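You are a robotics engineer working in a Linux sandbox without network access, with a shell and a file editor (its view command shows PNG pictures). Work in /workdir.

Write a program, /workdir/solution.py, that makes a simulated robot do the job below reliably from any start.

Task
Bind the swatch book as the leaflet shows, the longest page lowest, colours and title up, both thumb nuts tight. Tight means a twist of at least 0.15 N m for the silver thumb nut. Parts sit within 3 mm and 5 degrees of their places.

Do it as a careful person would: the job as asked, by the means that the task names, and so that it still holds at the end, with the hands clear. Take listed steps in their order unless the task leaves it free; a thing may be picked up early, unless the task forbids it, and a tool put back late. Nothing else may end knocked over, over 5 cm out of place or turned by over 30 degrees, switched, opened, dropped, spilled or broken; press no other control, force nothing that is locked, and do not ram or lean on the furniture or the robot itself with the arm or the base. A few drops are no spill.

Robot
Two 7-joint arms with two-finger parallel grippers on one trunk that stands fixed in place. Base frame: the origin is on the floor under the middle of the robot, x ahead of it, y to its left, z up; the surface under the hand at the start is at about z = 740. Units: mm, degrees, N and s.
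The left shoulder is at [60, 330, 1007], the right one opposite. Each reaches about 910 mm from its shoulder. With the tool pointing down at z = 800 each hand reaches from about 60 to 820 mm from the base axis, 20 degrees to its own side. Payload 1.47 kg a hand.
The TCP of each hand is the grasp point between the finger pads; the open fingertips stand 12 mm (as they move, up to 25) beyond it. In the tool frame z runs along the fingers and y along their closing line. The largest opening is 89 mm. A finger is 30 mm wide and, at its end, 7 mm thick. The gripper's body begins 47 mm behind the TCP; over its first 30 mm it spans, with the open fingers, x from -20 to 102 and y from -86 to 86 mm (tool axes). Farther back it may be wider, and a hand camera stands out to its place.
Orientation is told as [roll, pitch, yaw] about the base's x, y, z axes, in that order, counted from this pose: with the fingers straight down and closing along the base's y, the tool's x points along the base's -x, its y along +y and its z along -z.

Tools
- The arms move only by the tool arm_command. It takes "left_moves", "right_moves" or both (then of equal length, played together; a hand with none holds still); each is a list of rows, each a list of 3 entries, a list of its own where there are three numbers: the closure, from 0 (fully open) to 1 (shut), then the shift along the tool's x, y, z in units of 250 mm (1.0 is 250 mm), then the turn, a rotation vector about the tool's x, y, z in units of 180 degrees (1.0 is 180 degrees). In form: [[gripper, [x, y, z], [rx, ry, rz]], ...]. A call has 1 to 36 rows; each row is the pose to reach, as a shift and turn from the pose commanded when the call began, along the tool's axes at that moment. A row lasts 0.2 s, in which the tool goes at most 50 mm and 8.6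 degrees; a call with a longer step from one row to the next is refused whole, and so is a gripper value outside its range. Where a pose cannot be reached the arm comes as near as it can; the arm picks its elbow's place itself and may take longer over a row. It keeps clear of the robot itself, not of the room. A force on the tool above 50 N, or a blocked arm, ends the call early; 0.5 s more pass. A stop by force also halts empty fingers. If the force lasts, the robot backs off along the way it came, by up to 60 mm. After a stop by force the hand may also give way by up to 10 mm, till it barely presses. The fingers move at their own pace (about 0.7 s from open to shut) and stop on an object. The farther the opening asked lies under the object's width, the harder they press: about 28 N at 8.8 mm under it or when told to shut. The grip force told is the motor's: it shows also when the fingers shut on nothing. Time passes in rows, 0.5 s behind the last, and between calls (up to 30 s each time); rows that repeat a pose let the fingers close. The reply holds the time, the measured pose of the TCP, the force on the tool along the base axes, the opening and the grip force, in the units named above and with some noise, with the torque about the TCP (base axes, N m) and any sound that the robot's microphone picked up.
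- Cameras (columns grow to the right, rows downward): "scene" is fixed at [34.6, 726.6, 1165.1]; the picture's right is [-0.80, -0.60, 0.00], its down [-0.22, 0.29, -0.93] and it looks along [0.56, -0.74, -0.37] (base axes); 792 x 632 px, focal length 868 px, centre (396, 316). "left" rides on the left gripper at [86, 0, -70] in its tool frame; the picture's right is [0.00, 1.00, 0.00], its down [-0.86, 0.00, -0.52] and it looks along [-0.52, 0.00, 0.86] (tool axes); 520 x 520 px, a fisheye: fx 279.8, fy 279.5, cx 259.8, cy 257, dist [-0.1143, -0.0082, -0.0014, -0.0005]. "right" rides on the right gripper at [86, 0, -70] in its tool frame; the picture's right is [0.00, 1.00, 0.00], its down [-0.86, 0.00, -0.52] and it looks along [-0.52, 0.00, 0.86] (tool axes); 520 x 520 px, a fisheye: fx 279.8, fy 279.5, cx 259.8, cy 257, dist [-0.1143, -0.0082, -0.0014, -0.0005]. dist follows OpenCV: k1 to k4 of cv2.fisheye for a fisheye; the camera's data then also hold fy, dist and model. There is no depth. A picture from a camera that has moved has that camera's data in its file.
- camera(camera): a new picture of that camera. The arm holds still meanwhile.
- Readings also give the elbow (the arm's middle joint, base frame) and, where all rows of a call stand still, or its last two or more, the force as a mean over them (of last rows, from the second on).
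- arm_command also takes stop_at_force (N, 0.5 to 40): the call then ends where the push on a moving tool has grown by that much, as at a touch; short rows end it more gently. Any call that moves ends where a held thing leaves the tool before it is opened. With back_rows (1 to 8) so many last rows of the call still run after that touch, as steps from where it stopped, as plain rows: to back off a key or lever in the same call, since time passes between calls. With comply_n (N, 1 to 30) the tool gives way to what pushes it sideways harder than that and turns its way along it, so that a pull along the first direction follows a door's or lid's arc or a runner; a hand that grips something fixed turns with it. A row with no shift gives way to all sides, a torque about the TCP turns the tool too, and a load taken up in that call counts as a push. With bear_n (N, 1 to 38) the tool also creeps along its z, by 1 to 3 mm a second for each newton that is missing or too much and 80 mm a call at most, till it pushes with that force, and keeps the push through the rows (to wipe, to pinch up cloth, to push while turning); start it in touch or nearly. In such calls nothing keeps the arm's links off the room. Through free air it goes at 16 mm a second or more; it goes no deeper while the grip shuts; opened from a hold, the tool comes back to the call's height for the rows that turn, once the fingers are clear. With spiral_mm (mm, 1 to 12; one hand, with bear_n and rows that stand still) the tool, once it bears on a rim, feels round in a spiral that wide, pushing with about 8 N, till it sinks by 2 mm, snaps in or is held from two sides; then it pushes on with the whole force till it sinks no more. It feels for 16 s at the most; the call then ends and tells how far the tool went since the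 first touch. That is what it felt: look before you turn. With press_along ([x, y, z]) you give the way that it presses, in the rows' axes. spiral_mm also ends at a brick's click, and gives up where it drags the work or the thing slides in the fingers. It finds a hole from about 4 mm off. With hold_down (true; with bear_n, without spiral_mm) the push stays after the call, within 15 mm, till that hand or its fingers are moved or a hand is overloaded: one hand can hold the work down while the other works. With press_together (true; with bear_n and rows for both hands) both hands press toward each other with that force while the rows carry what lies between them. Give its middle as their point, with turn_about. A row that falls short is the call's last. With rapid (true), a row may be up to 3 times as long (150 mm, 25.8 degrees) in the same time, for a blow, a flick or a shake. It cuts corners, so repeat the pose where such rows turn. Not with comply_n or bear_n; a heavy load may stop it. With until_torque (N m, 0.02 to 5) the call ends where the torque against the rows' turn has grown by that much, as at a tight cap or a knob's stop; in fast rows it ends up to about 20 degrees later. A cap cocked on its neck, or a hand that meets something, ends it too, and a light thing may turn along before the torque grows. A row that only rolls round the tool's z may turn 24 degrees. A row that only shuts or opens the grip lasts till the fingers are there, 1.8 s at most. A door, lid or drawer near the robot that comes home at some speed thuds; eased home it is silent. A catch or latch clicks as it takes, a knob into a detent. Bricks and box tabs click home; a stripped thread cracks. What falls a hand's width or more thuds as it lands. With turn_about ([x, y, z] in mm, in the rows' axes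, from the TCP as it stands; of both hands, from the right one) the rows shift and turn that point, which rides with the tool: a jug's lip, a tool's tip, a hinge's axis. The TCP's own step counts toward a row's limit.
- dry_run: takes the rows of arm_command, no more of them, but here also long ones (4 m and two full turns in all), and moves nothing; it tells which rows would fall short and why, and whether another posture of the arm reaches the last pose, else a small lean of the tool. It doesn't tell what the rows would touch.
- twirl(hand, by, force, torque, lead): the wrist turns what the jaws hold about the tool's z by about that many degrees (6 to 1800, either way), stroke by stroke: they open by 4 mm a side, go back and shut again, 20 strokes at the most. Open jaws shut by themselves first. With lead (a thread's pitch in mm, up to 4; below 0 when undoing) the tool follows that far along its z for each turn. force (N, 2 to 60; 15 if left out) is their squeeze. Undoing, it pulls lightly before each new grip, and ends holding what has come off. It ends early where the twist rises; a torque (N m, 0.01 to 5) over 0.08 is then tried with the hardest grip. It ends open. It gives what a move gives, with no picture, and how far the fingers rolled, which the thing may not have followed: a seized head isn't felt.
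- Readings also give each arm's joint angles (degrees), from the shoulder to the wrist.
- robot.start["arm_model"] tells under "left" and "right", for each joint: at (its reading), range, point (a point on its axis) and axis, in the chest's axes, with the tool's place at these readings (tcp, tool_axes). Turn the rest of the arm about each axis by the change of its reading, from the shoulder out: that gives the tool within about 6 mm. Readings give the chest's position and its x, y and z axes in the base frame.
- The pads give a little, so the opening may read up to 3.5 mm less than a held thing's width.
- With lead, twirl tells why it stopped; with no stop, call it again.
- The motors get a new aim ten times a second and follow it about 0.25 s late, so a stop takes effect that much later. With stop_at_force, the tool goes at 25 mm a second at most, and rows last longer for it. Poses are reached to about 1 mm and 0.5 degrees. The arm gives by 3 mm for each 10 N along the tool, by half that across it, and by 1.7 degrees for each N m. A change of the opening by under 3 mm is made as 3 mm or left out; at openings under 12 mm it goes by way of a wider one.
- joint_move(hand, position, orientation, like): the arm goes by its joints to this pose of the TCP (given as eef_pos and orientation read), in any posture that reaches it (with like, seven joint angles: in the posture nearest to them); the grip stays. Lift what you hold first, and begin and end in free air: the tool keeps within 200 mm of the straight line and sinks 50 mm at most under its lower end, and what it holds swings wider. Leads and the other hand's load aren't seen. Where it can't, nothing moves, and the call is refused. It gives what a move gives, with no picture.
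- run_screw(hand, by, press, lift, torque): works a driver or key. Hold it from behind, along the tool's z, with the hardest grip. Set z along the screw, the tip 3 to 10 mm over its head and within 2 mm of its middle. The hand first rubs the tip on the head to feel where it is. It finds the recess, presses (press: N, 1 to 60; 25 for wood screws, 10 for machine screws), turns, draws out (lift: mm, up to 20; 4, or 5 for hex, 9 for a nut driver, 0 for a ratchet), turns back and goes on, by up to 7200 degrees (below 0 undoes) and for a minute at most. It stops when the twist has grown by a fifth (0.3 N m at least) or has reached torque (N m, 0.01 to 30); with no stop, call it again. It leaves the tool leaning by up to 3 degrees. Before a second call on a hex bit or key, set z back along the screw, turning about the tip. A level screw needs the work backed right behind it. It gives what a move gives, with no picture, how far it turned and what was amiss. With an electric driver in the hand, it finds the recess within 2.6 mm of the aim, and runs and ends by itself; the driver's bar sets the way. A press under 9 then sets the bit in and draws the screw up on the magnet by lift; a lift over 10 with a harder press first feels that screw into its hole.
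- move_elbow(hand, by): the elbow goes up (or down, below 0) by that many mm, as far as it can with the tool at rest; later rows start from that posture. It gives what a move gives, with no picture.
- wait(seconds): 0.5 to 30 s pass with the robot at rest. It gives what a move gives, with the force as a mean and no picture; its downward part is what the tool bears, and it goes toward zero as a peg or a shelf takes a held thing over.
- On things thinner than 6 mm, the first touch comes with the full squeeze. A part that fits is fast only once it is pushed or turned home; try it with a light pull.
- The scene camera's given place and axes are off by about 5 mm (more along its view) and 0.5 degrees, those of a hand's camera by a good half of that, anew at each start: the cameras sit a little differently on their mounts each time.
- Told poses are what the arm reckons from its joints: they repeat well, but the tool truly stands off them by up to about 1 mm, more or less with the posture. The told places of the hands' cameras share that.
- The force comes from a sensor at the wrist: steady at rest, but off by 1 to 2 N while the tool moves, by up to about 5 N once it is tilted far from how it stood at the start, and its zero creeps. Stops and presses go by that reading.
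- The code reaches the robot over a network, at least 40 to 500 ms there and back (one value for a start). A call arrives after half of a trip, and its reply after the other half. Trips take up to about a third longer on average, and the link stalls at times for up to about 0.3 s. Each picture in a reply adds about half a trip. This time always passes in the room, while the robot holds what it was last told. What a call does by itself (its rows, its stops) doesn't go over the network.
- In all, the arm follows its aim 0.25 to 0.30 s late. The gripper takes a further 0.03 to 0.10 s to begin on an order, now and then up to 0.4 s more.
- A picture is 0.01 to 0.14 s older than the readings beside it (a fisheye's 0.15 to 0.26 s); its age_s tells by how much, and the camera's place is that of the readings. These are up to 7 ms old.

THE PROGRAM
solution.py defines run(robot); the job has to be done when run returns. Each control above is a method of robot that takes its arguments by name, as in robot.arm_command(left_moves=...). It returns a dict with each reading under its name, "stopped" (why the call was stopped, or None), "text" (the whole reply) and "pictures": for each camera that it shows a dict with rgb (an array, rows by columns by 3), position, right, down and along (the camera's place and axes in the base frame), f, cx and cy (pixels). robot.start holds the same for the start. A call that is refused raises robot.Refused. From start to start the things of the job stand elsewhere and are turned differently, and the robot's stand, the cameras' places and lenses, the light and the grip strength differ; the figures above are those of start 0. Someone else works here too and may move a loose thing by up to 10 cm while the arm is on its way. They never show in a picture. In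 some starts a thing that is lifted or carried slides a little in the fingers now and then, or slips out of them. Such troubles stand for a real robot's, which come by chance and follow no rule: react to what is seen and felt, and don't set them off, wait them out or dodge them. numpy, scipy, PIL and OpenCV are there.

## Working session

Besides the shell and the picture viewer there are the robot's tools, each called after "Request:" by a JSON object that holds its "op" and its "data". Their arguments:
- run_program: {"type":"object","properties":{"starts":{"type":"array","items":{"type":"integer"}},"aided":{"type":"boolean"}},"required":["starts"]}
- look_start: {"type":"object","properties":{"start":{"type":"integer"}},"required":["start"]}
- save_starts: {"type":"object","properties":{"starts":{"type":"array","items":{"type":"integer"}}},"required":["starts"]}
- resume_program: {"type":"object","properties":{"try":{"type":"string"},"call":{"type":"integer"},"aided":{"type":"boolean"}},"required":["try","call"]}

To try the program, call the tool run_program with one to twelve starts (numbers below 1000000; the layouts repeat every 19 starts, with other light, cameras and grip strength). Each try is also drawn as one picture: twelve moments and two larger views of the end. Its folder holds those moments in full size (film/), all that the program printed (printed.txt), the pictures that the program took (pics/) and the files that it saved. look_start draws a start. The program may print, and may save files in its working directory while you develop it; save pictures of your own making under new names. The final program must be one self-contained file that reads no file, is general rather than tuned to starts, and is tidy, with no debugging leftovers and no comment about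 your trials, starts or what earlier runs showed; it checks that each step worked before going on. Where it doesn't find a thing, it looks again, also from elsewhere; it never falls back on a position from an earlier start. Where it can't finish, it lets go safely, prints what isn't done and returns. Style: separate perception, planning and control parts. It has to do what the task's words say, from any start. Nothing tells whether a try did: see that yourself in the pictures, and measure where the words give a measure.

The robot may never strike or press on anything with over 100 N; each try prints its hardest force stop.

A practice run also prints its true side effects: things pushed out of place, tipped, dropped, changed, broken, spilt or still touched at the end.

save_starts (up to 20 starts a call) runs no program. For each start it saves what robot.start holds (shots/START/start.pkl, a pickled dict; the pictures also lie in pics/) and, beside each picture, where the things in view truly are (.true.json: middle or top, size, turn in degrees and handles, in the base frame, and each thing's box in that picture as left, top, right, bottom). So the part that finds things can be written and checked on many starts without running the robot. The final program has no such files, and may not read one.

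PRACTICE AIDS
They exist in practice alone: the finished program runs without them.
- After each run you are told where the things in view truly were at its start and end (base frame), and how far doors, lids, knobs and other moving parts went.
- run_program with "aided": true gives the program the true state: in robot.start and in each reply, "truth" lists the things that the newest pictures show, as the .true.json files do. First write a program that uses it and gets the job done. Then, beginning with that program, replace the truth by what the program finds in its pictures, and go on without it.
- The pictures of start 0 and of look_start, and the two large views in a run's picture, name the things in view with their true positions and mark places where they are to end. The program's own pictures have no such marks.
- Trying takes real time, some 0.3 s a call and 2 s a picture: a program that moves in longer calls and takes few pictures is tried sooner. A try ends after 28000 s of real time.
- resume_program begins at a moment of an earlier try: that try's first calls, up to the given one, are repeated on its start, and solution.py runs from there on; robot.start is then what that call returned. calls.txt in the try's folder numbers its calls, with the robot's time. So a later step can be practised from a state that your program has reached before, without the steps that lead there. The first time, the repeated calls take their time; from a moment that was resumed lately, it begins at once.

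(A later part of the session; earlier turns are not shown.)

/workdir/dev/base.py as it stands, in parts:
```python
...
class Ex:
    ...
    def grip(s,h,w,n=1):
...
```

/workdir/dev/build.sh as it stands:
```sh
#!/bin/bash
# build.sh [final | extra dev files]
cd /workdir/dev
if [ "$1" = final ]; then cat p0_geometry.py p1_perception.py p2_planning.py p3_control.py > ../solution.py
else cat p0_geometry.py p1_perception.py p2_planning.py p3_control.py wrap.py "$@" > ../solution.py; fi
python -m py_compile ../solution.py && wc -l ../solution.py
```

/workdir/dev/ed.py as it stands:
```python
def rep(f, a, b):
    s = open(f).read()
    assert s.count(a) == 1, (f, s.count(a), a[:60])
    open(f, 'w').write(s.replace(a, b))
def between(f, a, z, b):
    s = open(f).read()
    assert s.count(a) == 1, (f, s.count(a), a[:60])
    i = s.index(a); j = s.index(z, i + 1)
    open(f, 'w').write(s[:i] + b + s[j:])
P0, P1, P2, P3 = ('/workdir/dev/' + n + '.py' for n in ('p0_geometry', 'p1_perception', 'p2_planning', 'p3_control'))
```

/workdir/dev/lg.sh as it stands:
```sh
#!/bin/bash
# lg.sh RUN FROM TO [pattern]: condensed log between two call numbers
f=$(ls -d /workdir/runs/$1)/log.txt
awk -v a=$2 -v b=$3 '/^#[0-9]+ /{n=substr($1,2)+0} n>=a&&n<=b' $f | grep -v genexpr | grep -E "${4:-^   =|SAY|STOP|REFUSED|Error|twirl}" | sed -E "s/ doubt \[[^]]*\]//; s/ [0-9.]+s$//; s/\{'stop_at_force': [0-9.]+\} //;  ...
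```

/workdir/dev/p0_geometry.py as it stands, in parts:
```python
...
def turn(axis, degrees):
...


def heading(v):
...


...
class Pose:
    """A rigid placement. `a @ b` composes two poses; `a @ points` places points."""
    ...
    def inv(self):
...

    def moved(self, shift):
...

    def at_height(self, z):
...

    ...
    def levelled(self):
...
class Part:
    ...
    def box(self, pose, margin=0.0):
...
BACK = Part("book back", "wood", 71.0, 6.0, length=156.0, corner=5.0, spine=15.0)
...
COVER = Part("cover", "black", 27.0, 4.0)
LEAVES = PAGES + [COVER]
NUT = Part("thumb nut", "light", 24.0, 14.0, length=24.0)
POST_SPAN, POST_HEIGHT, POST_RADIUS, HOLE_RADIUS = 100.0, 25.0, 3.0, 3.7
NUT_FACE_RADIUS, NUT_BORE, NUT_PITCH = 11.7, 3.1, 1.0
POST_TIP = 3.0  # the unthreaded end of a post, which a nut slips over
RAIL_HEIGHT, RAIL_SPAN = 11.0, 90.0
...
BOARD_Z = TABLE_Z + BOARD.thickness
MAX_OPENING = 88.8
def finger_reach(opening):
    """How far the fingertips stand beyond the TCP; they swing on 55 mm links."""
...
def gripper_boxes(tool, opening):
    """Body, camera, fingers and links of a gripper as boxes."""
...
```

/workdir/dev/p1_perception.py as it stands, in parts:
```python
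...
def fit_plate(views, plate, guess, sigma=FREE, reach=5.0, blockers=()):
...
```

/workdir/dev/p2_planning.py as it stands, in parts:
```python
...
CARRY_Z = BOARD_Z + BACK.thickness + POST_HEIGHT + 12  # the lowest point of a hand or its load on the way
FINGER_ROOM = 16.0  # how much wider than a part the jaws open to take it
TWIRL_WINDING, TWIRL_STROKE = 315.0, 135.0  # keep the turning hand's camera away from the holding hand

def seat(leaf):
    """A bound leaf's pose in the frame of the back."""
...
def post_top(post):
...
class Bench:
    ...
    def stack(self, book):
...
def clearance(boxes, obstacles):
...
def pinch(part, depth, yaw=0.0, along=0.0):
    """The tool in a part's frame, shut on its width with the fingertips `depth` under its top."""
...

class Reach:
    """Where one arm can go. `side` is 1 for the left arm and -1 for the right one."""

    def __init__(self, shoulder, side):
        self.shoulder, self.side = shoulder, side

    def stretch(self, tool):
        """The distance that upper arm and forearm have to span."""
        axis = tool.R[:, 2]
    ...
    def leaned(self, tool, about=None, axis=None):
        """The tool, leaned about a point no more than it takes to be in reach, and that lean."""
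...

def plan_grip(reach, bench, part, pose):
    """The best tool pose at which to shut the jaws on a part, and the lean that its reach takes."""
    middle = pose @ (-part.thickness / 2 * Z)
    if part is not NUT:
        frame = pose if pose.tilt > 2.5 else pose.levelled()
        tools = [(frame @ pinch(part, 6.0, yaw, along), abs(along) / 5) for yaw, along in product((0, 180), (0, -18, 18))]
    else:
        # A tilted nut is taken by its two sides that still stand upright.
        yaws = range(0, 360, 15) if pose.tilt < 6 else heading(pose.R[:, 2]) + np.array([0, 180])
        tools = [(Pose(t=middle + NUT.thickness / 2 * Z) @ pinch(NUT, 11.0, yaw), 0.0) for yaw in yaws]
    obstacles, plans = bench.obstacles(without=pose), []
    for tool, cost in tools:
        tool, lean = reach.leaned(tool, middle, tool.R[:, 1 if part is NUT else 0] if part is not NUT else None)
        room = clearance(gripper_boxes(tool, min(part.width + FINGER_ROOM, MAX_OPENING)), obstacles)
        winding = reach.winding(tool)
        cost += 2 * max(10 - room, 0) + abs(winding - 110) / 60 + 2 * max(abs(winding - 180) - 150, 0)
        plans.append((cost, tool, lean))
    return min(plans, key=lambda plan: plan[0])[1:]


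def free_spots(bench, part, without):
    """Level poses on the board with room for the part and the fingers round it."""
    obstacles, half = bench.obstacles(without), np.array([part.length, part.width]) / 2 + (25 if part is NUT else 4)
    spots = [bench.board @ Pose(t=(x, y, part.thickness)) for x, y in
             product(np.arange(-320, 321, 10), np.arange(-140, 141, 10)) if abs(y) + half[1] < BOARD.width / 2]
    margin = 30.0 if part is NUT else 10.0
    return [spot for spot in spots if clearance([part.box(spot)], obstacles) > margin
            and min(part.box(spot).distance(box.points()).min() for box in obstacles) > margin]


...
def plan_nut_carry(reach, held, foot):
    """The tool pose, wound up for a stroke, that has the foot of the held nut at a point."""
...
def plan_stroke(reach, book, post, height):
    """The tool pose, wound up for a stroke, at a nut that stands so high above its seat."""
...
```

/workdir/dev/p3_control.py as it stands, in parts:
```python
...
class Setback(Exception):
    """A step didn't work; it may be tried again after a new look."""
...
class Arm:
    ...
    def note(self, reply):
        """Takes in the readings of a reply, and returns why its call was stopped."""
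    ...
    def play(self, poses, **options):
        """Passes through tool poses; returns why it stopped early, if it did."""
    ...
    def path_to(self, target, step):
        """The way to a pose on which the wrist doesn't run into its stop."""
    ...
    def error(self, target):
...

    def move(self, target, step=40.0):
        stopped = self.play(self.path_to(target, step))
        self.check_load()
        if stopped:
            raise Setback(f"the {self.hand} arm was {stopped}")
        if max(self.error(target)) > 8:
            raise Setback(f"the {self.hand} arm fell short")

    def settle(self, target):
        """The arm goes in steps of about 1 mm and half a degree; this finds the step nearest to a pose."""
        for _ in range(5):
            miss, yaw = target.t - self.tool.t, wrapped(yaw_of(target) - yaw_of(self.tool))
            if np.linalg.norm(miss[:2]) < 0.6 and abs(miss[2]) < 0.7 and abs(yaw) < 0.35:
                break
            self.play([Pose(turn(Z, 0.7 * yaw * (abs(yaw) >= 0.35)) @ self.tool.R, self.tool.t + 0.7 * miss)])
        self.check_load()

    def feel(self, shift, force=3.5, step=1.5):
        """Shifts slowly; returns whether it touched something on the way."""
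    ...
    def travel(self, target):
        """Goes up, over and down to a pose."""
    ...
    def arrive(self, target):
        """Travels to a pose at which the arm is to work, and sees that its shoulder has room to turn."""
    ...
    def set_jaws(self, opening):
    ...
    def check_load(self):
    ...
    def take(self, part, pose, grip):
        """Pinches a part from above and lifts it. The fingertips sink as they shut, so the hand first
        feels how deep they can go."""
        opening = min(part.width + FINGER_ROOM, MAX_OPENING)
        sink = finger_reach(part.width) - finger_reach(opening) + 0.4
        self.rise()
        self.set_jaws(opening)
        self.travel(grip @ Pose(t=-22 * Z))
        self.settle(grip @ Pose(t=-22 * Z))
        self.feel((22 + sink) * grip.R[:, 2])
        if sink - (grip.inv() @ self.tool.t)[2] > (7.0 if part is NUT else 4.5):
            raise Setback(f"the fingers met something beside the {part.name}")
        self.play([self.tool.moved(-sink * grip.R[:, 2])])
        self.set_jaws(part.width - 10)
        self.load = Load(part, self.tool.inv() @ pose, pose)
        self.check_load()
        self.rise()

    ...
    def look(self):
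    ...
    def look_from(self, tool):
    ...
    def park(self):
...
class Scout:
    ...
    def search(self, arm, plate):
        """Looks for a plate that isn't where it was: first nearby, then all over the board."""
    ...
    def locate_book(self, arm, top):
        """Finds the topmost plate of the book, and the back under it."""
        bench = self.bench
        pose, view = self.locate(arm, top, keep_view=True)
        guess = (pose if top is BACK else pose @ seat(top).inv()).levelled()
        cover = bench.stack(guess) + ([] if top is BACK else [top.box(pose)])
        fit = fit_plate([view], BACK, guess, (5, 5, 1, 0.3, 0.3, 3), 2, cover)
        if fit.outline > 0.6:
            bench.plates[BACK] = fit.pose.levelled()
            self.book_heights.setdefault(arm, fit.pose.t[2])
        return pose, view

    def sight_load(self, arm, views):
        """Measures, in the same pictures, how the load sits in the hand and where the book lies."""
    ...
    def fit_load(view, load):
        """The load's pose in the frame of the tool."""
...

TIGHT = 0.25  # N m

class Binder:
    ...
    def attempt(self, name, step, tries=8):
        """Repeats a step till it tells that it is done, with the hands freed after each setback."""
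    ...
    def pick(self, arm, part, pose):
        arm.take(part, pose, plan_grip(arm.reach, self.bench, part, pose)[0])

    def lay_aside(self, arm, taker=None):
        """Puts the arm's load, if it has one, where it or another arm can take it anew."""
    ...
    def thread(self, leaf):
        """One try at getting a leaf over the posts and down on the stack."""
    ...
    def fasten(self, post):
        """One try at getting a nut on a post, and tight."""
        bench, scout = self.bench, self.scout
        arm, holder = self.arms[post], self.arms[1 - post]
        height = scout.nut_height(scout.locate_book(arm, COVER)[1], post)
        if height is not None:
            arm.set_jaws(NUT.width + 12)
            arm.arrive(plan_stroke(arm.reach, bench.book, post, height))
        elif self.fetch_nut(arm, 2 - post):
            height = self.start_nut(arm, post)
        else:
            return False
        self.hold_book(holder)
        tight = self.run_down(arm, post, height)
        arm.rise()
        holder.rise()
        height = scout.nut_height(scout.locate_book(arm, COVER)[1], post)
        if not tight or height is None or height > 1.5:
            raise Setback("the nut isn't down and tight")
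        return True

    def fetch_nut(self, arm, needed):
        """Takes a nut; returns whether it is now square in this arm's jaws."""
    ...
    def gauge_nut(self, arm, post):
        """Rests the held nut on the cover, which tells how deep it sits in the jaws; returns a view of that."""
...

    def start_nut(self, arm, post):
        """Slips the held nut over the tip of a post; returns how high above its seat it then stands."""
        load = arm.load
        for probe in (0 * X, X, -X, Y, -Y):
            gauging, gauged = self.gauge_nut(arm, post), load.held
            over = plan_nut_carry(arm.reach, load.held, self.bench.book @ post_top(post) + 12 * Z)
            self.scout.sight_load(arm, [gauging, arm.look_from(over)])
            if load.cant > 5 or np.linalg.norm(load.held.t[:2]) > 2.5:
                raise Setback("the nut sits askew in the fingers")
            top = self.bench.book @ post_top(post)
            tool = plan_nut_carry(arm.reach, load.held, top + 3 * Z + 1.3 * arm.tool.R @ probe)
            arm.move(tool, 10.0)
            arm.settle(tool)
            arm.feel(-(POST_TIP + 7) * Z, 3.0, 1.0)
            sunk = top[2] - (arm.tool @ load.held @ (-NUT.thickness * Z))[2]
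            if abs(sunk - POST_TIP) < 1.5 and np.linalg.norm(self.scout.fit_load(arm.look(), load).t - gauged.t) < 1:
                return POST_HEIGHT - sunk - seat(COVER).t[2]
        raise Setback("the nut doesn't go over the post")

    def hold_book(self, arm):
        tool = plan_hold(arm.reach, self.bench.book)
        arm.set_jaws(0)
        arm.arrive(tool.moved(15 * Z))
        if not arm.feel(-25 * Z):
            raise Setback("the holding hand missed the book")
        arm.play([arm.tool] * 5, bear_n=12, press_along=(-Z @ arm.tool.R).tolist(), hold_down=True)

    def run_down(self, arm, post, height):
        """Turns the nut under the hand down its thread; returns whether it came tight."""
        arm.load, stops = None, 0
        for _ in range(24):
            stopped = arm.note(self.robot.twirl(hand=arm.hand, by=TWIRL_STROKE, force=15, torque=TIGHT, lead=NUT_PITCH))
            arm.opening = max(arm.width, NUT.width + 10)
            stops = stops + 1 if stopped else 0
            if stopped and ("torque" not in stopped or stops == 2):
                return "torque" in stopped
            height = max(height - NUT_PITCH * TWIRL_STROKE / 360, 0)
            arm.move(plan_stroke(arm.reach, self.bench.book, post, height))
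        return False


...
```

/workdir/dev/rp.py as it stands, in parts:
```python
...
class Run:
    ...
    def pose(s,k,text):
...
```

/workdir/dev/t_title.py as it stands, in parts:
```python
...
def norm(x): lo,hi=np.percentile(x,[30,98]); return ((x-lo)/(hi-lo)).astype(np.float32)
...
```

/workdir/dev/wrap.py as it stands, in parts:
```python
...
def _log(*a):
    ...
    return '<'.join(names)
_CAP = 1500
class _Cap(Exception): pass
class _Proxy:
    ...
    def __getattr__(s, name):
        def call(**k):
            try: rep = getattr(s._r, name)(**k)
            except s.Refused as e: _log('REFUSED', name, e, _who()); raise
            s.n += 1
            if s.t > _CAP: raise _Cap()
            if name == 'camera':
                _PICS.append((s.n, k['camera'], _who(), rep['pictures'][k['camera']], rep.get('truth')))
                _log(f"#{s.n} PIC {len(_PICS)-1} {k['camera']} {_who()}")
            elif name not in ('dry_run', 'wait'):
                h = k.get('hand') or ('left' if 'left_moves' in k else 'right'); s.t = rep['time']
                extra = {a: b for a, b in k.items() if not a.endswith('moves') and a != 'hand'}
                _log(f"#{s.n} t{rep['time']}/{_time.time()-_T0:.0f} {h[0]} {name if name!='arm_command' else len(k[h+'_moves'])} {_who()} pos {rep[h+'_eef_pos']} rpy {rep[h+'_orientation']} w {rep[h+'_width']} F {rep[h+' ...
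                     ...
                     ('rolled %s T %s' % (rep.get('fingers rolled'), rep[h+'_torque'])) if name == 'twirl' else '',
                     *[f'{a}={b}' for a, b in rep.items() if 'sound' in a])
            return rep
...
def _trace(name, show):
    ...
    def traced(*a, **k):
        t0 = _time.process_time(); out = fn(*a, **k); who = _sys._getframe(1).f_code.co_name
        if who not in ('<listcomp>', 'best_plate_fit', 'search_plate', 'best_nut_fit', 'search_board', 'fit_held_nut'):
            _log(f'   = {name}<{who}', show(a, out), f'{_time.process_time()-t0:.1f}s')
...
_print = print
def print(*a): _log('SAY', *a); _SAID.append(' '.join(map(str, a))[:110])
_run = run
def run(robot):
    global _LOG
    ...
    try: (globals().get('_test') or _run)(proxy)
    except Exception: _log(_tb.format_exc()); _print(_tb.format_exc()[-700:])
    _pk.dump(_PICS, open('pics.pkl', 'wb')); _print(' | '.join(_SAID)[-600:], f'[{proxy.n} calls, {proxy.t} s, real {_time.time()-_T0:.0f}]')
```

```bash
cd /workdir/dev && cat > a.py <<'E'
from ed import *
between(P3, "    def move(self, target, step=40.0):", "    def settle", '''    def move(self, target, step=40.0):
        for _ in range(2):
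            stopped = self.play(self.path_to(target, step))
            self.check_load()
            if stopped:
                raise Setback(f"the {self.hand} arm was {stopped}")
            if max(self.error(target)) < 5:
                return
        raise Setback(f"the {self.hand} arm fell short")

''')
between(P3, "        opening = min(part.width + FINGER_ROOM, MAX_OPENING)\n        sink", "        self.set_jaws(part.width - 10)", '''        opening = opening_for(part, grip)
        sink, approach = finger_sink(part, grip), grip @ Pose(t=-22 * Z)
        self.rise()
        self.set_jaws(opening)
        self.travel(approach)
        self.settle(approach)
        self.feel((22 + sink) * grip.R[:, 2])
        if sink - (grip.inv() @ self.tool.t)[2] > 4.5:
            raise Setback(f"the fingers met something beside the {part.name}")
        self.play([self.tool.moved(-sink * grip.R[:, 2])])
''')
rep(P2, '''FINGER_ROOM = 16.0  # how much wider than a part the jaws open to take it
''', '')
rep(P2, '''class Reach:''', '''def opening_for(part, tool):
    """How far the jaws open to take a part: less where that would put one finger much lower than the other."""
    return min(part.width + (16.0 if abs(tool.R[2, 1]) < 0.12 else 8.0), MAX_OPENING)


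def finger_sink(part, tool):
    """How far the lower fingertip sinks as the jaws shut on a part."""
    opening = opening_for(part, tool)
    rise = abs(tool.R[2, 1]) * (opening - part.width) / 2
    return max(finger_reach(part.width) - finger_reach(opening) + 0.4 - rise, 0.0)


class Reach:''')
between(P2, "def plan_grip(", "def free_spots", '''def plan_grip(reach, bench, part, pose):
    """The best tool pose at which to shut the jaws on a part."""
    middle = pose @ (-part.thickness / 2 * Z)
    if part is NUT:
        # A tilted nut is taken by its two sides that still stand upright.
        yaws = range(0, 360, 15) if pose.tilt < 6 else heading(pose.R[:, 2]) + np.array([0, 180])
        tools = [(Pose(t=middle + NUT.thickness / 2 * Z) @ pinch(NUT, 8.5, yaw), 0.0) for yaw in yaws]
    else:
        frame = pose if pose.tilt > 2.5 else pose.levelled()
        tools = [(frame @ pinch(part, 6.0, yaw, along), abs(along) / 5) for yaw, along in product((0, 180), (0, -18, 18))]
    obstacles, plans = bench.obstacles(without=pose), []
    for tool, cost in tools:
        tool = reach.leaned(tool, middle, None if part is NUT else tool.R[:, 0])[0]
        slant = abs(tool.R[:, 1] @ pose.R[:, 2]) * part.width / 2
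        tool = tool @ Pose(t=slant * Z)
        room = clearance(gripper_boxes(tool, opening_for(part, tool)), obstacles)
        winding = reach.winding(tool)
        cost += 2 * slant + 2 * max(10 - room, 0) + abs(winding - 110) / 60 + 2 * max(abs(winding - 180) - 150, 0)
        plans.append((cost, tool))
    return min(plans, key=lambda plan: plan[0])[1]


''')
rep(P3, "plan_grip(arm.reach, self.bench, part, pose)[0])", "plan_grip(arm.reach, self.bench, part, pose))")
between(P3, "        guess = (pose if top is BACK else", "        return pose, view", '''        guess = (pose if top is BACK else pose @ seat(top).inv()).levelled().at_height(BOARD_Z + BACK.thickness)
        cover = bench.stack(guess) + ([] if top is BACK else [top.box(pose)])
        fit = fit_plate([view], BACK, guess, (5, 5, 1.5, 0.3, 0.3, 3), 3, cover)
        if fit.outline > 0.6:
            bench.plates[BACK] = fit.pose.levelled()
            self.book_heights.setdefault(arm, fit.pose.t[2])
        elif top in bench.bound:
            bench.plates[BACK] = guess
''')
between(P3, "        if height is not None:\n            arm.set_jaws", "        arm.rise()\n        holder.rise()", '''        if height is not None:
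            arm.set_jaws(TWIRL_OPENING)
            arm.arrive(plan_stroke(arm.reach, bench.book, post, height))
            self.hold_book(holder)
        elif self.fetch_nut(arm, 2 - post):
            height = self.start_nut(arm, holder, post)
        else:
            return False
        tight = self.run_down(arm, post, height)
''')
between(P3, "    def start_nut(self, arm, post):", "    def hold_book", '''    def start_nut(self, arm, holder, post):
        """Slips the held nut over the tip of a post and has the book held; returns the nut's height over its seat."""
        load = arm.load
        for probe in (0 * X, 0 * X, X, -X, Y, -Y):
            gauging = self.gauge_nut(arm, post)
            over = plan_nut_carry(arm.reach, load.held, self.bench.book @ post_top(post) + 12 * Z)
            self.scout.sight_load(arm, [gauging, arm.look_from(over)])
            if load.cant > 5 or abs(load.held.t[0]) > 8 or load.held.t[2] + NUT.thickness < finger_reach(NUT.width) + 1.5:
                raise Setback("the nut sits askew in the fingers")
            top = self.bench.book @ post_top(post)
            tool = plan_nut_carry(arm.reach, load.held, top + 3 * Z + 1.3 * arm.tool.R @ probe)
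            arm.move(tool, 10.0)
            arm.settle(tool)
            arm.feel(-(POST_TIP + 7) * Z, 3.0, 1.0)
            sunk = top[2] - (arm.tool @ load.held @ (-NUT.thickness * Z))[2]
            slid = np.linalg.norm(self.scout.fit_load(arm.look(), load).t - load.held.t)
            self.hold_book(holder)
            if abs(sunk - POST_TIP) < 1.5 and slid < 2:
                return POST_HEIGHT - POST_TIP - seat(COVER).t[2]
            arm.rise()
            holder.park()
        raise Setback("the nut doesn't go over the post")

''')
between(P3, "        arm.load, stops = None, 0", "def run(robot)", '''        arm.load, twist, stops = None, FULL_TWIST, 0
        arm.set_jaws(TWIRL_OPENING)
        while stops < 2 and height > -3:
            arm.move(plan_stroke(arm.reach, self.bench.book, post, max(height, 0)))
            stopped = arm.note(self.robot.twirl(hand=arm.hand, by=TWIRL_STROKE, force=15, torque=twist, lead=NUT_PITCH))
            if stopped and "torque" not in stopped:
                raise Setback(stopped)
            stops += bool(stopped)
            if not stopped:
                height -= NUT_PITCH * TWIRL_STROKE / 360
            if not stopped and height < -0.2:  # the fingers slip before they give this twist
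                twist = max(twist - 0.03, LEAST_TWIST)
        return stops == 2


''')
rep(P3, "TIGHT = 0.25  # N m", "FULL_TWIST, LEAST_TWIST = 0.23, 0.17  # N m; a nut is tight from 0.15 on")
rep(P2, "TWIRL_WINDING, TWIRL_STROKE =", "TWIRL_OPENING = NUT.width + 12\nTWIRL_WINDING, TWIRL_STROKE =")
rep('wrap.py', "('<listcomp>', ", "('<listcomp>', '<genexpr>', ")
rep('wrap.py', "*[f'{a}={b}' for a, b in rep.items() if 'sound' in a])", "*['HEARD ' + l for l in rep['text'].split('\\n') if any(w in l for w in ('sound', 'heard', 'thud', 'crack', 'click'))])")
E
python a.py
cat > mkres.py <<'E'
import sys,re,glob
L=[l for l in open(glob.glob(f'/workdir/runs/{sys.argv[1]}')[0]+'/log.txt') if 'fit_camera_mount' in l]
c=[re.search(r'(\[.*?\]) (\[.*?\])',l).groups() for l in L[:2]]
open('/workdir/dev/x_base.py','w').write(f'''
_CORR=[({c[0][0]},{c[0][1]}),({c[1][0]},{c[1][1]})]
_CAP=1e9
def _binder(robot, board, plates, bound):
    b = Binder(robot); bench = b.bench
    bench.board = Pose(turn(Z, board[2]), (*board[:2], BOARD_Z))
    for part, (x, y, yaw) in zip([BACK] + LEAVES, plates):
        bench.plates[part] = Pose(turn(Z, yaw), (x, y, BOARD_Z + part.thickness + RAIL_HEIGHT * (part is not BACK)))
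    bench.rails = {{leaf: bench.plates[leaf].at_height(BOARD_Z + RAIL_HEIGHT) for leaf in LEAVES}}
    bench.bound = LEAVES[:bound]
    for leaf in bench.bound: bench.plates[leaf] = bench.book @ seat(leaf)
    for arm, (t, r) in zip(b.arms, _CORR):
        arm.correction = Pose(turn(np.array(r), 1.0), t); b.scout.book_heights[arm] = 754.0
    return b
def _truth(robot, hand, tag, *words):
    rep = robot.camera(camera=hand)
    _log('SAY TRUTH', tag, [(t['name'][-5:], t['centre'], t['yaw'], t['tilt'], t['foot_top_z']) for t in rep['truth'] if any(w in t['name'] for w in words)])
''')
E
python mkres.py 011_start21
cat > x_step.py <<'E'
def _test(robot):
    b = _binder(robot, (683, 87, -77), [(636.1, 72, -77.4), (707, 297, -75), (644, -127, -80), (732, -107, -76), (619, 277, -79), (809.3, -89.2, -78.5)], 4)
    L, R = b.arms
    b.pick(R, COVER, b.bench.plates[COVER])
    _truth(robot, 'right', 'lifted', 'cover')
    R.play([R.tool] * 15)
    _truth(robot, 'right', 'later', 'cover')
    b.lay_aside(R)
    _truth(robot, 'right', 'laid', 'cover')
    b.attempt('thread', lambda: b.thread(COVER), 2)
E
./build.sh x_base.py x_step.py; python - <<'E'
import pickle,numpy as np
from scipy.spatial.transform import Rotation as Ro
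m=pickle.load(open('/workdir/shots/0/start.pkl','rb'))['arm_model']['right']
P=np.array(m['point']);A=np.array(m['axis']);at=m['at']
for j4 in (60,48,40,30,20,10,0):
    w=P[3]+Ro.from_rotvec(A[3]*np.radians(j4-at[3])).apply(P[5]-P[3]); print(j4,round(np.linalg.norm(w-P[1]),1),end='; ')
E
```

```text
1558 ../solution.py
60 615.3; 48 633.4; 40 641.6; 30 647.6; 20 648.6; 10 644.7; 0 636.0; 
```

Request:
{"op": "resume_program", "data": {"try": "011_start21", "call": 210, "aided": true}}

```text
start 21: the program ran to its end; ended at 349 s after 46 calls; force stops 0; side effects: none; picture: runs/012_start21/film.png
truly, at the start (base frame, mm): blue swatch page middle [707.0, 297.0, 760.0], turned -75.0 degrees; teal swatch page middle [644.0, -127.0, 760.0], turned -80.0 degrees; orange swatch page middle [732.0, -107.0, 760.0], turned -76.0 degrees; pink swatch page middle [619.0, 277.0, 760.0], turned -79.0 degrees; black book cover middle [810.0, -90.0, 761.0], turned -78.0 degrees; silver thumb nut middle [494.0, 328.0, 755.0], turned 67.0 degrees; silver thumb nut middle [556.0, 19.0, 755.0], turned -175.0 degrees; swatch book back middle [689.0, 88.0, 763.0], turned -77.0 degrees; grey project board middle [683.0, 87.0, 749.0], turned -77.0 degrees
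truly, at the end (base frame, mm): blue swatch page middle [639.0, 73.0, 755.0], turned -77.0 degrees; teal swatch page middle [643.0, 74.0, 758.0], turned -77.0 degrees; orange swatch page middle [647.0, 75.0, 761.0], turned -77.0 degrees; pink swatch page middle [651.0, 75.0, 764.0], turned -77.0 degrees; black book cover middle [656.0, 76.0, 768.0], turned -78.0 degrees; silver thumb nut middle [494.0, 328.0, 755.0], turned 67.0 degrees; silver thumb nut middle [556.0, 19.0, 755.0], turned -175.0 degrees; swatch book back middle [636.0, 72.0, 763.0], turned -77.0 degrees; grey project board middle [683.0, 87.0, 749.0], turned -77.0 degrees; swatch book leaflet middle [944.0, 220.0, 873.0], turned -79.0 degrees; beech feed block middle [472.0, 840.0, 765.0], turned -74.0 degrees; black hand wheel middle [588.0, 850.0, 782.0], turned -88.0 degrees
 [46 calls, 349.1 s, real 544]
```

```bash
cd /workdir/dev; W=190 ./lg.sh 012* 0 60 'SAY|=|set_jaws|feel|Error'
```

```text
#1 t293 r 1 set_jaws<take<pick pos [791.7 -94.0 820.7] rpy [14.9 1.7 -78.1] w 35.1 F [0.3 -0.1 -0.2] J [18 62 -2 48 2 53 -84]
#5 t300 r 15 feel<take<pick pos [804.0 -90.5 778.6] rpy [18.0 0.0 -78.2] w 35.1 F [0.1 0.1 0.8] J [19 68 -3 47 1 46 -83] STOP stopped in row 15
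#7 t302 r 1 set_jaws<take<pick pos [804.0 -90.6 778.7] rpy [18.0 0.1 -78.2] w 26.5 F [0.4 0.0 0.1] J [19 67 -3 47 1 46 -83]
SAY TRUTH lifted [('cover' [809.0 -90.0 804.0] -78.0 0 [802.0 806.0])]
SAY TRUTH later [('cover' [809.0 -90.0 804.0] -78.0 0 [802.0 806.0])]
#14 t315 r 20 feel<put_down<lay_aside pos [640.0 -128.3 778.8] rpy [18.0 0.1 -80.1] w 26.5 F [0.5 -0.2 0.2] J [23 33 -4 111 -2 17 -77] STOP stopped in row 17
#15 t316 r 1 set_jaws<let_go<put_down<lay_aside pos [639.2 -128.4 778.6] rpy [18.0 0.1 -80.1] w 35.9 F [0.1 -0.1 0.2] J [23 33 -4 111 -2 17 -77]
SAY TRUTH laid [('cover' [645.0 -128.0 761.0] -80.0 0 [759.0 763.0])]
   = best_plate_fit<locate cover [645.2 -127.3 762.9] yaw -80.5 tilt 0.3 out 0.69 marks 1.00 n 248
#21 t321 r 1 set_jaws<take<pick pos [644.3 -127.2 823.0] rpy [-0.3 -0.2 -80.1] w 42.9 F [0.6 -0.1 -0.1] J [19 37 0 88 0 54 -81]
#25 t327 r 16 feel<take<pick pos [644.6 -127.1 779.0] rpy [0.0 0.2 -80.6] w 42.9 F [0.3 0.0 -0.5] J [19 41 0 89 0 49 -80]
#27 t329 r 1 set_jaws<take<pick pos [644.7 -127.5 781.4] rpy [0.0 0.2 -80.6] w 26.9 F [0.4 0.0 -0.2] J [19 41 0 89 0 49 -80]
   = fit_plate<fit_load cover [665.0 65.7 796.9] yaw -77.6 tilt 3.6 out 0.93 marks 1.00 n 213 moved [-0.2 -0.3 -0.6]
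   = fit_plate<sight_load book back [636.0 72.8 753.7] yaw -77.6 tilt 0.0 out 1.00 marks 1.00 n 128 moved [-0.1 0.8 -0.3]
#41 t344 r 16 feel pos [654.6 76.8 791.8] rpy [3.2 -0.2 -77.4] w 26.9 F [0.5 0.0 0.6] J [34 63 0 48 -2 65 -66] STOP stopped in row 15
#42 t345 r 1 set_jaws<let_go pos [654.5 76.7 791.7] rpy [3.2 -0.2 -77.4] w 35.9 F [0.4 0.0 0.1] J [34 63 0 48 -2 65 -66]
   = best_plate_fit<locate cover [656.0 76.4 769.6] yaw -77.8 tilt 0.0 out 0.82 marks 1.00 n 248
   = fit_plate<locate_book book back [636.0 72.6 754.2] yaw -77.7 tilt 0.0 out 1.00 marks 1.00 n 91 moved [-0.4 0.4 0.2]
```

```bash
cd /workdir/dev && cat > a.py <<'E'
from ed import *
rep('wrap.py', "    except Exception: _log(_tb", "    except _Cap: _print('CAP')\n    except Exception: _log(_tb")
rep('wrap.py', "_CAP = 1500", "_CAP = 1400")
rep('wrap.py', "_print(' | '.join(_SAID)[-600:],", "_print(' | '.join(_SAID).replace('To tighten the ', '').replace('To thread the ', '')[-400:],")
E
python a.py; ./build.sh
```

```text
1532 ../solution.py
```

Request:
{"op": "run_program", "data": {"starts": [38,40,41,42,43,44,46,47,49,50,51,54]}}

```text
start 38: the program ran to its end; ended at 1136 s after 446 calls; force stops 0; side effects: none; picture: runs/013_start38/film.png
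truly, at the start (base frame, mm): blue swatch page middle [612.0, 275.0, 760.0], turned -80.0 degrees; teal swatch page middle [512.0, -142.0, 760.0], turned -85.0 degrees; orange swatch page middle [601.0, -130.0, 760.0], turned -81.0 degrees; pink swatch page middle [523.0, 263.0, 760.0], turned -84.0 degrees; black book cover middle [680.0, -119.0, 761.0], turned -83.0 degrees; silver thumb nut middle [671.0, 306.0, 755.0], turned -129.0 degrees; silver thumb nut middle [395.0, 175.0, 748.0], turned 153.0 degrees; swatch book back middle [576.0, 68.0, 763.0], turned -82.0 degrees; grey project board middle [569.0, 67.0, 749.0], turned -82.0 degrees
truly, at the end (base frame, mm): blue swatch page middle [581.0, 67.0, 755.0], turned -83.0 degrees; teal swatch page middle [586.0, 68.0, 758.0], turned -83.0 degrees; orange swatch page middle [590.0, 69.0, 761.0], turned -83.0 degrees; pink swatch page middle [593.0, 69.0, 764.0], turned -83.0 degrees; black book cover middle [598.0, 70.0, 768.0], turned -83.0 degrees; silver thumb nut middle [604.0, 19.0, 777.0], turned 149.0 degrees; silver thumb nut middle [592.0, 119.0, 777.0], turned 136.0 degrees; black hand wheel middle [541.0, 837.0, 782.0], turned -93.0 degrees; beech feed block middle [425.0, 836.0, 765.0], turned -79.0 degrees
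The swatch book is bound. [446 calls, 1136.4 s, real 3594]

start 40: the program ran to its end; ended at 1340 s after 568 calls; force stops 0; side effects: none; picture: runs/013_start40/film.png
truly, at the start (base frame, mm): blue swatch page middle [707.0, 297.0, 760.0], turned -75.0 degrees; teal swatch page middle [644.0, -127.0, 760.0], turned -80.0 degrees; orange swatch page middle [732.0, -108.0, 760.0], turned -76.0 degrees; pink swatch page middle [619.0, 277.0, 760.0], turned -79.0 degrees; black book cover middle [810.0, -90.0, 761.0], turned -78.0 degrees; silver thumb nut middle [494.0, 328.0, 755.0], turned 67.0 degrees; silver thumb nut middle [556.0, 19.0, 755.0], turned -175.0 degrees; swatch book back middle [689.0, 88.0, 763.0], turned -77.0 degrees; grey project board middle [683.0, 87.0, 749.0], turned -77.0 degrees
truly, at the end (base frame, mm): blue swatch page middle [692.0, 91.0, 755.0], turned -78.0 degrees; teal swatch page middle [696.0, 91.0, 758.0], turned -78.0 degrees; orange swatch page middle [700.0, 93.0, 761.0], turned -77.0 degrees; pink swatch page middle [704.0, 94.0, 764.0], turned -77.0 degrees; black book cover middle [707.0, 94.0, 768.0], turned -78.0 degrees; silver thumb nut middle [697.0, 143.0, 777.0], turned -96.0 degrees; silver thumb nut middle [719.0, 45.0, 777.0], turned -19.0 degrees; beech feed block middle [472.0, 840.0, 765.0], turned -74.0 degrees; black hand wheel middle [588.0, 850.0, 782.0], turned -88.0 degrees
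Not done: put the book back in its place [568 calls, 1340.0 s, real 3867]

start 41: the program ran to its end; ended at 1007 s after 361 calls; force stops 0; side effects: none; picture: runs/013_start41/film.png
truly, at the start (base frame, mm): blue swatch page middle [550.0, 139.0, 760.0], turned -95.0 degrees; teal swatch page middle [350.0, -241.0, 760.0], turned -100.0 degrees; orange swatch page middle [440.0, -251.0, 760.0], turned -96.0 degrees; pink swatch page middle [461.0, 149.0, 760.0], turned -99.0 degrees; black book cover middle [519.0, -260.0, 761.0], turned -98.0 degrees; silver thumb nut middle [432.0, 283.0, 755.0], turned -161.0 degrees; silver thumb nut middle [556.0, -90.0, 755.0], turned -152.0 degrees; swatch book back middle [464.0, -52.0, 763.0], turned -97.0 degrees; grey project board middle [458.0, -52.0, 749.0], turned -97.0 degrees; swatch book leaflet middle [748.0, -49.0, 873.0], turned -99.0 degrees
truly, at the end (base frame, mm): blue swatch page middle [470.0, -53.0, 755.0], turned -97.0 degrees; teal swatch page middle [475.0, -53.0, 758.0], turned -97.0 degrees; orange swatch page middle [478.0, -54.0, 761.0], turned -97.0 degrees; pink swatch page middle [482.0, -54.0, 764.0], turned -97.0 degrees; black book cover middle [486.0, -55.0, 768.0], turned -97.0 degrees; silver thumb nut middle [493.0, -5.0, 777.0], turned 15.0 degrees; silver thumb nut middle [480.0, -104.0, 777.0], turned 15.0 degrees
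The swatch book is bound. [361 calls, 1006.4 s, real 3347]

start 42: the program ran to its end; ended at 1127 s after 432 calls; force stops 0; side effects: none; picture: runs/013_start42/film.png
truly, at the start (base frame, mm): blue swatch page middle [631.0, 275.0, 760.0], turned -77.0 degrees; teal swatch page middle [552.0, -147.0, 760.0], turned -82.0 degrees; orange swatch page middle [640.0, -130.0, 760.0], turned -78.0 degrees; pink swatch page middle [542.0, 258.0, 760.0], turned -81.0 degrees; black book cover middle [719.0, -116.0, 761.0], turned -80.0 degrees; silver thumb nut middle [536.0, -12.0, 755.0], turned 40.0 degrees; silver thumb nut middle [726.0, 160.0, 755.0], turned -43.0 degrees; swatch book back middle [605.0, 67.0, 763.0], turned -79.0 degrees; grey project board middle [598.0, 66.0, 749.0], turned -79.0 degrees
truly, at the end (base frame, mm): blue swatch page middle [614.0, 66.0, 755.0], turned -81.0 degrees; teal swatch page middle [618.0, 67.0, 758.0], turned -81.0 degrees; orange swatch page middle [622.0, 68.0, 761.0], turned -81.0 degrees; pink swatch page middle [626.0, 68.0, 764.0], turned -81.0 degrees; black book cover middle [630.0, 69.0, 768.0], turned -80.0 degrees; silver thumb nut middle [622.0, 119.0, 777.0], turned -105.0 degrees; silver thumb nut middle [638.0, 20.0, 777.0], turned -114.0 degrees
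The swatch book is bound. [432 calls, 1127.3 s, real 3833]

start 43: the program ran to its end; ended at 1008 s after 378 calls; force stops 0; side effects: none; picture: runs/013_start43/film.png
truly, at the start (base frame, mm): blue swatch page middle [579.0, 269.0, 760.0], turned -81.0 degrees; teal swatch page middle [477.0, -148.0, 760.0], turned -86.0 degrees; orange swatch page middle [566.0, -136.0, 760.0], turned -82.0 degrees; pink swatch page middle [490.0, 257.0, 760.0], turned -85.0 degrees; black book cover middle [645.0, -126.0, 761.0], turned -84.0 degrees; silver thumb nut middle [411.0, 135.0, 755.0], turned 150.0 degrees; silver thumb nut middle [366.0, 211.0, 755.0], turned 165.0 degrees; swatch book back middle [542.0, 62.0, 763.0], turned -83.0 degrees; grey project board middle [535.0, 61.0, 749.0], turned -83.0 degrees
truly, at the end (base frame, mm): blue swatch page middle [549.0, 62.0, 755.0], turned -85.0 degrees; teal swatch page middle [552.0, 63.0, 758.0], turned -85.0 degrees; orange swatch page middle [556.0, 63.0, 761.0], turned -85.0 degrees; pink swatch page middle [560.0, 63.0, 764.0], turned -85.0 degrees; black book cover middle [564.0, 64.0, 768.0], turned -85.0 degrees; silver thumb nut middle [569.0, 14.0, 777.0], turned -66.0 degrees; silver thumb nut middle [560.0, 113.0, 777.0], turned 15.0 degrees; black hand wheel middle [511.0, 831.0, 782.0], turned -93.0 degrees; beech feed block middle [395.0, 831.0, 765.0], turned -80.0 degrees
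The swatch book is bound. [378 calls, 1007.5 s, real 3212]

start 44: the program ran to its end; ended at 1071 s after 376 calls; force stops 0; side effects: none; picture: runs/013_start44/film.png
truly, at the start (base frame, mm): blue swatch page middle [731.0, 126.0, 760.0], turned -96.0 degrees; teal swatch page middle [524.0, -250.0, 760.0], turned -101.0 degrees; orange swatch page middle [613.0, -262.0, 760.0], turned -97.0 degrees; pink swatch page middle [641.0, 138.0, 760.0], turned -100.0 degrees; black book cover middle [692.0, -273.0, 761.0], turned -99.0 degrees; silver thumb nut middle [712.0, -42.0, 755.0], turned 77.0 degrees; silver thumb nut middle [553.0, 1.0, 755.0], turned -122.0 degrees; swatch book back middle [641.0, -64.0, 763.0], turned -98.0 degrees; grey project board middle [635.0, -63.0, 749.0], turned -98.0 degrees
truly, at the end (base frame, mm): blue swatch page middle [645.0, -66.0, 755.0], turned -100.0 degrees; teal swatch page middle [651.0, -66.0, 758.0], turned -100.0 degrees; orange swatch page middle [654.0, -67.0, 761.0], turned -100.0 degrees; pink swatch page middle [658.0, -68.0, 764.0], turned -100.0 degrees; black book cover middle [662.0, -68.0, 768.0], turned -100.0 degrees; silver thumb nut middle [654.0, -118.0, 777.0], turned 165.0 degrees; silver thumb nut middle [671.0, -19.0, 777.0], turned 101.0 degrees; beech feed block middle [699.0, 716.0, 765.0], turned -95.0 degrees; black hand wheel middle [811.0, 686.0, 782.0], turned -108.0 degrees; black bearing clamp middle [690.0, 798.0, 748.0], turned -94.0 degrees
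The swatch book is bound. [376 calls, 1070.5 s, real 3611]

start 46: the program ran to its end; ended at 1069 s after 407 calls; force stops 0; side effects: none; picture: runs/013_start46/film.png
truly, at the start (base frame, mm): blue swatch page middle [608.0, 319.0, 760.0], turned -74.0 degrees; teal swatch page middle [555.0, -107.0, 760.0], turned -79.0 degrees; orange swatch page middle [643.0, -85.0, 760.0], turned -75.0 degrees; pink swatch page middle [521.0, 297.0, 760.0], turned -78.0 degrees; black book cover middle [720.0, -65.0, 761.0], turned -77.0 degrees; silver thumb nut middle [690.0, 274.0, 755.0], turned 10.0 degrees; silver thumb nut middle [712.0, 144.0, 755.0], turned 91.0 degrees; swatch book back middle [595.0, 109.0, 763.0], turned -76.0 degrees; grey project board middle [589.0, 108.0, 749.0], turned -76.0 degrees
truly, at the end (base frame, mm): blue swatch page middle [601.0, 110.0, 755.0], turned -76.0 degrees; teal swatch page middle [605.0, 111.0, 758.0], turned -76.0 degrees; orange swatch page middle [609.0, 112.0, 761.0], turned -76.0 degrees; pink swatch page middle [612.0, 113.0, 764.0], turned -76.0 degrees; black book cover middle [616.0, 114.0, 768.0], turned -76.0 degrees; silver thumb nut middle [604.0, 162.0, 777.0], turned -80.0 degrees; silver thumb nut middle [628.0, 65.0, 777.0], turned 3.0 degrees
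The swatch book is bound. [407 calls, 1069.2 s, real 3313]

start 47: the program ran to its end; ended at 912 s after 363 calls; force stops 0; side effects: none; picture: runs/013_start47/film.png
truly, at the start (base frame, mm): blue swatch page middle [551.0, 315.0, 760.0], turned -75.0 degrees; teal swatch page middle [488.0, -109.0, 760.0], turned -80.0 degrees; orange swatch page middle [576.0, -89.0, 760.0], turned -76.0 degrees; pink swatch page middle [464.0, 295.0, 760.0], turned -79.0 degrees; black book cover middle [654.0, -72.0, 761.0], turned -78.0 degrees; silver thumb nut middle [391.0, 358.0, 755.0], turned -32.0 degrees; silver thumb nut middle [631.0, 62.0, 755.0], turned -25.0 degrees; swatch book back middle [533.0, 106.0, 763.0], turned -77.0 degrees; grey project board middle [527.0, 105.0, 749.0], turned -77.0 degrees; swatch book leaflet middle [803.0, 179.0, 873.0], turned -77.0 degrees
truly, at the end (base frame, mm): blue swatch page middle [540.0, 107.0, 755.0], turned -78.0 degrees; teal swatch page middle [544.0, 108.0, 758.0], turned -79.0 degrees; orange swatch page middle [548.0, 108.0, 761.0], turned -79.0 degrees; pink swatch page middle [551.0, 109.0, 764.0], turned -78.0 degrees; black book cover middle [556.0, 111.0, 768.0], turned -78.0 degrees; silver thumb nut middle [546.0, 159.0, 777.0], turned 150.0 degrees; silver thumb nut middle [566.0, 61.0, 777.0], turned 139.0 degrees; swatch book back middle [536.0, 106.0, 763.0], turned -79.0 degrees
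The swatch book is bound. [363 calls, 911.6 s, real 3019]

start 49: the program ran to its end; ended at 1080 s after 451 calls; force stops 0; side effects: none; picture: runs/013_start49/film.png
truly, at the start (base frame, mm): blue swatch page middle [716.0, 106.0, 760.0], turned -98.0 degrees; teal swatch page middle [496.0, -262.0, 760.0], turned -103.0 degrees; orange swatch page middle [584.0, -277.0, 760.0], turned -99.0 degrees; pink swatch page middle [628.0, 121.0, 760.0], turned -102.0 degrees; black book cover middle [663.0, -291.0, 761.0], turned -101.0 degrees; silver thumb nut middle [509.0, 9.0, 755.0], turned -111.0 degrees; silver thumb nut middle [756.0, -12.0, 755.0], turned 108.0 degrees; swatch book back middle [620.0, -81.0, 763.0], turned -100.0 degrees; grey project board middle [613.0, -79.0, 749.0], turned -100.0 degrees; beech feed block middle [707.0, 697.0, 765.0], turned -97.0 degrees
truly, at the end (base frame, mm): blue swatch page middle [626.0, -82.0, 755.0], turned -101.0 degrees; teal swatch page middle [631.0, -82.0, 758.0], turned -101.0 degrees; orange swatch page middle [634.0, -84.0, 761.0], turned -101.0 degrees; pink swatch page middle [638.0, -83.0, 764.0], turned -101.0 degrees; black book cover middle [642.0, -84.0, 768.0], turned -100.0 degrees; silver thumb nut middle [651.0, -36.0, 777.0], turned 105.0 degrees; silver thumb nut middle [633.0, -134.0, 777.0], turned 166.0 degrees; beech feed block middle [707.0, 697.0, 765.0], turned -97.0 degrees; black hand wheel middle [817.0, 663.0, 782.0], turned -110.0 degrees; black bearing clamp middle [701.0, 779.0, 748.0], turned -96.0 degrees; silver bearing block middle [709.0, 829.0, 759.0], turned -99.0 degrees
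teal page: the teal page stands on a post | The swatch book is bound. [451 calls, 1079.6 s, real 3386]

start 50: the program ran to its end; ended at 1407 s after 681 calls; force stops 0; side effects: book nut1 is still touched; picture: runs/013_start50/film.png
truly, at the start (base frame, mm): blue swatch page middle [582.0, 337.0, 760.0], turned -77.0 degrees; teal swatch page middle [507.0, -85.0, 760.0], turned -82.0 degrees; orange swatch page middle [595.0, -68.0, 760.0], turned -78.0 degrees; pink swatch page middle [494.0, 320.0, 760.0], turned -81.0 degrees; black book cover middle [673.0, -52.0, 761.0], turned -80.0 degrees; silver thumb nut middle [395.0, 110.0, 751.0], turned 129.0 degrees; silver thumb nut middle [644.0, 367.0, 755.0], turned 20.0 degrees; swatch book back middle [558.0, 129.0, 763.0], turned -79.0 degrees; grey project board middle [552.0, 128.0, 749.0], turned -79.0 degrees; swatch book leaflet middle [815.0, 176.0, 873.0], turned -78.0 degrees
truly, at the end (base frame, mm): blue swatch page middle [568.0, 131.0, 755.0], turned -80.0 degrees; teal swatch page middle [572.0, 132.0, 758.0], turned -80.0 degrees; orange swatch page middle [576.0, 132.0, 761.0], turned -80.0 degrees; pink swatch page middle [580.0, 133.0, 764.0], turned -80.0 degrees; black book cover middle [584.0, 134.0, 768.0], turned -80.0 degrees; silver thumb nut middle [576.0, 182.0, 777.0], turned 145.0 degrees; silver thumb nut middle [495.0, -56.0, 926.0], turned 164.0 degrees; swatch book back middle [565.0, 130.0, 763.0], turned -80.0 degrees; grey project board middle [552.0, 128.0, 749.0], turned -79.0 degrees; swatch book leaflet middle [815.0, 176.0, 873.0], turned -78.0 degrees
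CAP
right thumb nut: the thumb nut isn't in the fingers | While recovering: it found no way there; nothing moved | right thumb nut: the nut doesn't go over the post | While recovering: the right arm fell short [680 calls, 1406.2 s, real 3311]

start 51: the program ran to its end; ended at 1030 s after 433 calls; force stops 0; side effects: none; picture: runs/013_start51/film.png
truly, at the start (base frame, mm): blue swatch page middle [546.0, 191.0, 760.0], turned -88.0 degrees; teal swatch page middle [393.0, -210.0, 760.0], turned -93.0 degrees; orange swatch page middle [483.0, -210.0, 760.0], turned -89.0 degrees; pink swatch page middle [456.0, 190.0, 760.0], turned -92.0 degrees; black book cover middle [563.0, -209.0, 761.0], turned -91.0 degrees; silver thumb nut middle [612.0, 5.0, 755.0], turned 158.0 degrees; silver thumb nut middle [373.0, -64.0, 755.0], turned 16.0 degrees; swatch book back middle [483.0, -10.0, 763.0], turned -90.0 degrees; grey project board middle [477.0, -10.0, 749.0], turned -90.0 degrees; swatch book leaflet middle [772.0, 59.0, 873.0], turned -90.0 degrees
truly, at the end (base frame, mm): blue swatch page middle [490.0, -13.0, 755.0], turned -92.0 degrees; teal swatch page middle [494.0, -13.0, 758.0], turned -92.0 degrees; orange swatch page middle [498.0, -13.0, 761.0], turned -92.0 degrees; pink swatch page middle [501.0, -12.0, 764.0], turned -92.0 degrees; black book cover middle [505.0, -12.0, 768.0], turned -92.0 degrees; silver thumb nut middle [505.0, -63.0, 777.0], turned -46.0 degrees; silver thumb nut middle [508.0, 37.0, 777.0], turned -115.0 degrees; black hand wheel middle [548.0, 757.0, 782.0], turned -100.0 degrees; beech feed block middle [433.0, 771.0, 765.0], turned -87.0 degrees; parts rest middle [548.0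, 847.0, 751.0], turned -90.0 degrees; black bearing clamp middle [413.0, 851.0, 748.0], turned -86.0 degrees; white bed plate middle [570.0, 872.0, 765.0], turned 0.0 degrees
pink page: the pink page doesn't lie on the stack | right thumb nut: the thumb nut isn't in the fingers | The swatch book is bound. [433 calls, 1030.3 s, real 3317]

start 54: the program ran to its end; ended at 985 s after 404 calls; force stops 0; side effects: none; picture: runs/013_start54/film.png
truly, at the start (base frame, mm): blue swatch page middle [637.0, 293.0, 760.0], turned -76.0 degrees; teal swatch page middle [570.0, -131.0, 760.0], turned -81.0 degrees; orange swatch page middle [658.0, -112.0, 760.0], turned -77.0 degrees; pink swatch page middle [549.0, 273.0, 760.0], turned -80.0 degrees; black book cover middle [736.0, -95.0, 761.0], turned -79.0 degrees; silver thumb nut middle [687.0, 172.0, 755.0], turned 173.0 degrees; silver thumb nut middle [565.0, -16.0, 755.0], turned 160.0 degrees; swatch book back middle [617.0, 84.0, 763.0], turned -78.0 degrees; grey project board middle [611.0, 82.0, 749.0], turned -78.0 degrees
truly, at the end (base frame, mm): blue swatch page middle [623.0, 86.0, 755.0], turned -78.0 degrees; teal swatch page middle [627.0, 87.0, 758.0], turned -78.0 degrees; orange swatch page middle [631.0, 87.0, 761.0], turned -78.0 degrees; pink swatch page middle [634.0, 88.0, 764.0], turned -78.0 degrees; black book cover middle [638.0, 89.0, 768.0], turned -78.0 degrees; silver thumb nut middle [649.0, 40.0, 777.0], turned 36.0 degrees; silver thumb nut middle [628.0, 138.0, 777.0], turned 45.0 degrees
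The swatch book is bound. [404 calls, 985.0 s, real 3304]
```

```bash
cd /workdir/dev && mkdir -p bak && cp p?_*.py bak/ && cat > says.sh <<'E'
#!/bin/bash
for f in /workdir/runs/$1/log.txt; do echo "== $(basename $(dirname $f))"; awk '/^#[0-9]+ /{n=substr($1,2)+0} /SAY|REFUSED/{print n": "substr($0,1,130)} /HEARD/{print n": "substr($0,index($0,"HEARD"),100)}' $f | grep -v "is bound"; done
E
chmod +x says.sh; ./says.sh '013*'; for s in 38 40 41 42 43 44 46 47 49 50 51 54; do echo -n "$s: "; grep twirl ../runs/013_start$s/log.txt | sed -E 's/^#[0-9]+ \S+ (.) .*(STOP)?.*rolled ([0-9]+).*/\1\3/' | uniq -c | awk '{printf "%sx%s ", $1, $2}'; echo; done
```

```text
== 013_start38
== 013_start40
567: SAY Not done: put the book back in its place
== 013_start41
== 013_start42
== 013_start43
== 013_start44
== 013_start46
== 013_start47
== 013_start49
124: SAY To thread the teal page: the teal page stands on a post
== 013_start50
465: SAY To tighten the right thumb nut: the thumb nut isn't in the fingers
465: REFUSED joint_move it found no way there; nothing moved straighten<recover
465: SAY While recovering: it found no way there; nothing moved
653: SAY To tighten the right thumb nut: the nut doesn't go over the post
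657: SAY While recovering: the right arm fell short
== 013_start51
177: SAY To thread the pink page: the pink page doesn't lie on the stack
333: SAY To tighten the right thumb nut: the thumb nut isn't in the fingers
== 013_start54
38: 16xl135 1xl1 1xl17 16xr135 1xr21 1xr1 
40: 15xl135 1xl86 1xl11 15xr135 1xr102 1xr17 
41: 15xl135 1xl85 1xl1 15xr135 1xr91 1xr1 
42: 16xl135 1xl11 1xl21 16xr135 1xr11 1xr17 
43: 15xl135 1xl86 1xl17 15xr135 1xr93 1xr10 
44: 17xl135 1xl21 1xl10 17xr135 1xr1 1xr2 
46: 16xl135 1xl21 1xl1 16xr135 1xr17 1xr1 
47: 15xl135 1xl85 1xl1 15xr135 1xr102 1xr17 
49: 15xl135 1xl86 1xl10 16xr135 1xr21 1xr1 
50: 15xl135 1xl86 1xl17 
51: 15xl135 1xl85 1xl17 15xr135 1xr91 1xr17 
54: 16xl135 1xl20 1xl21 15xr135 1xr108 1xr17 
```

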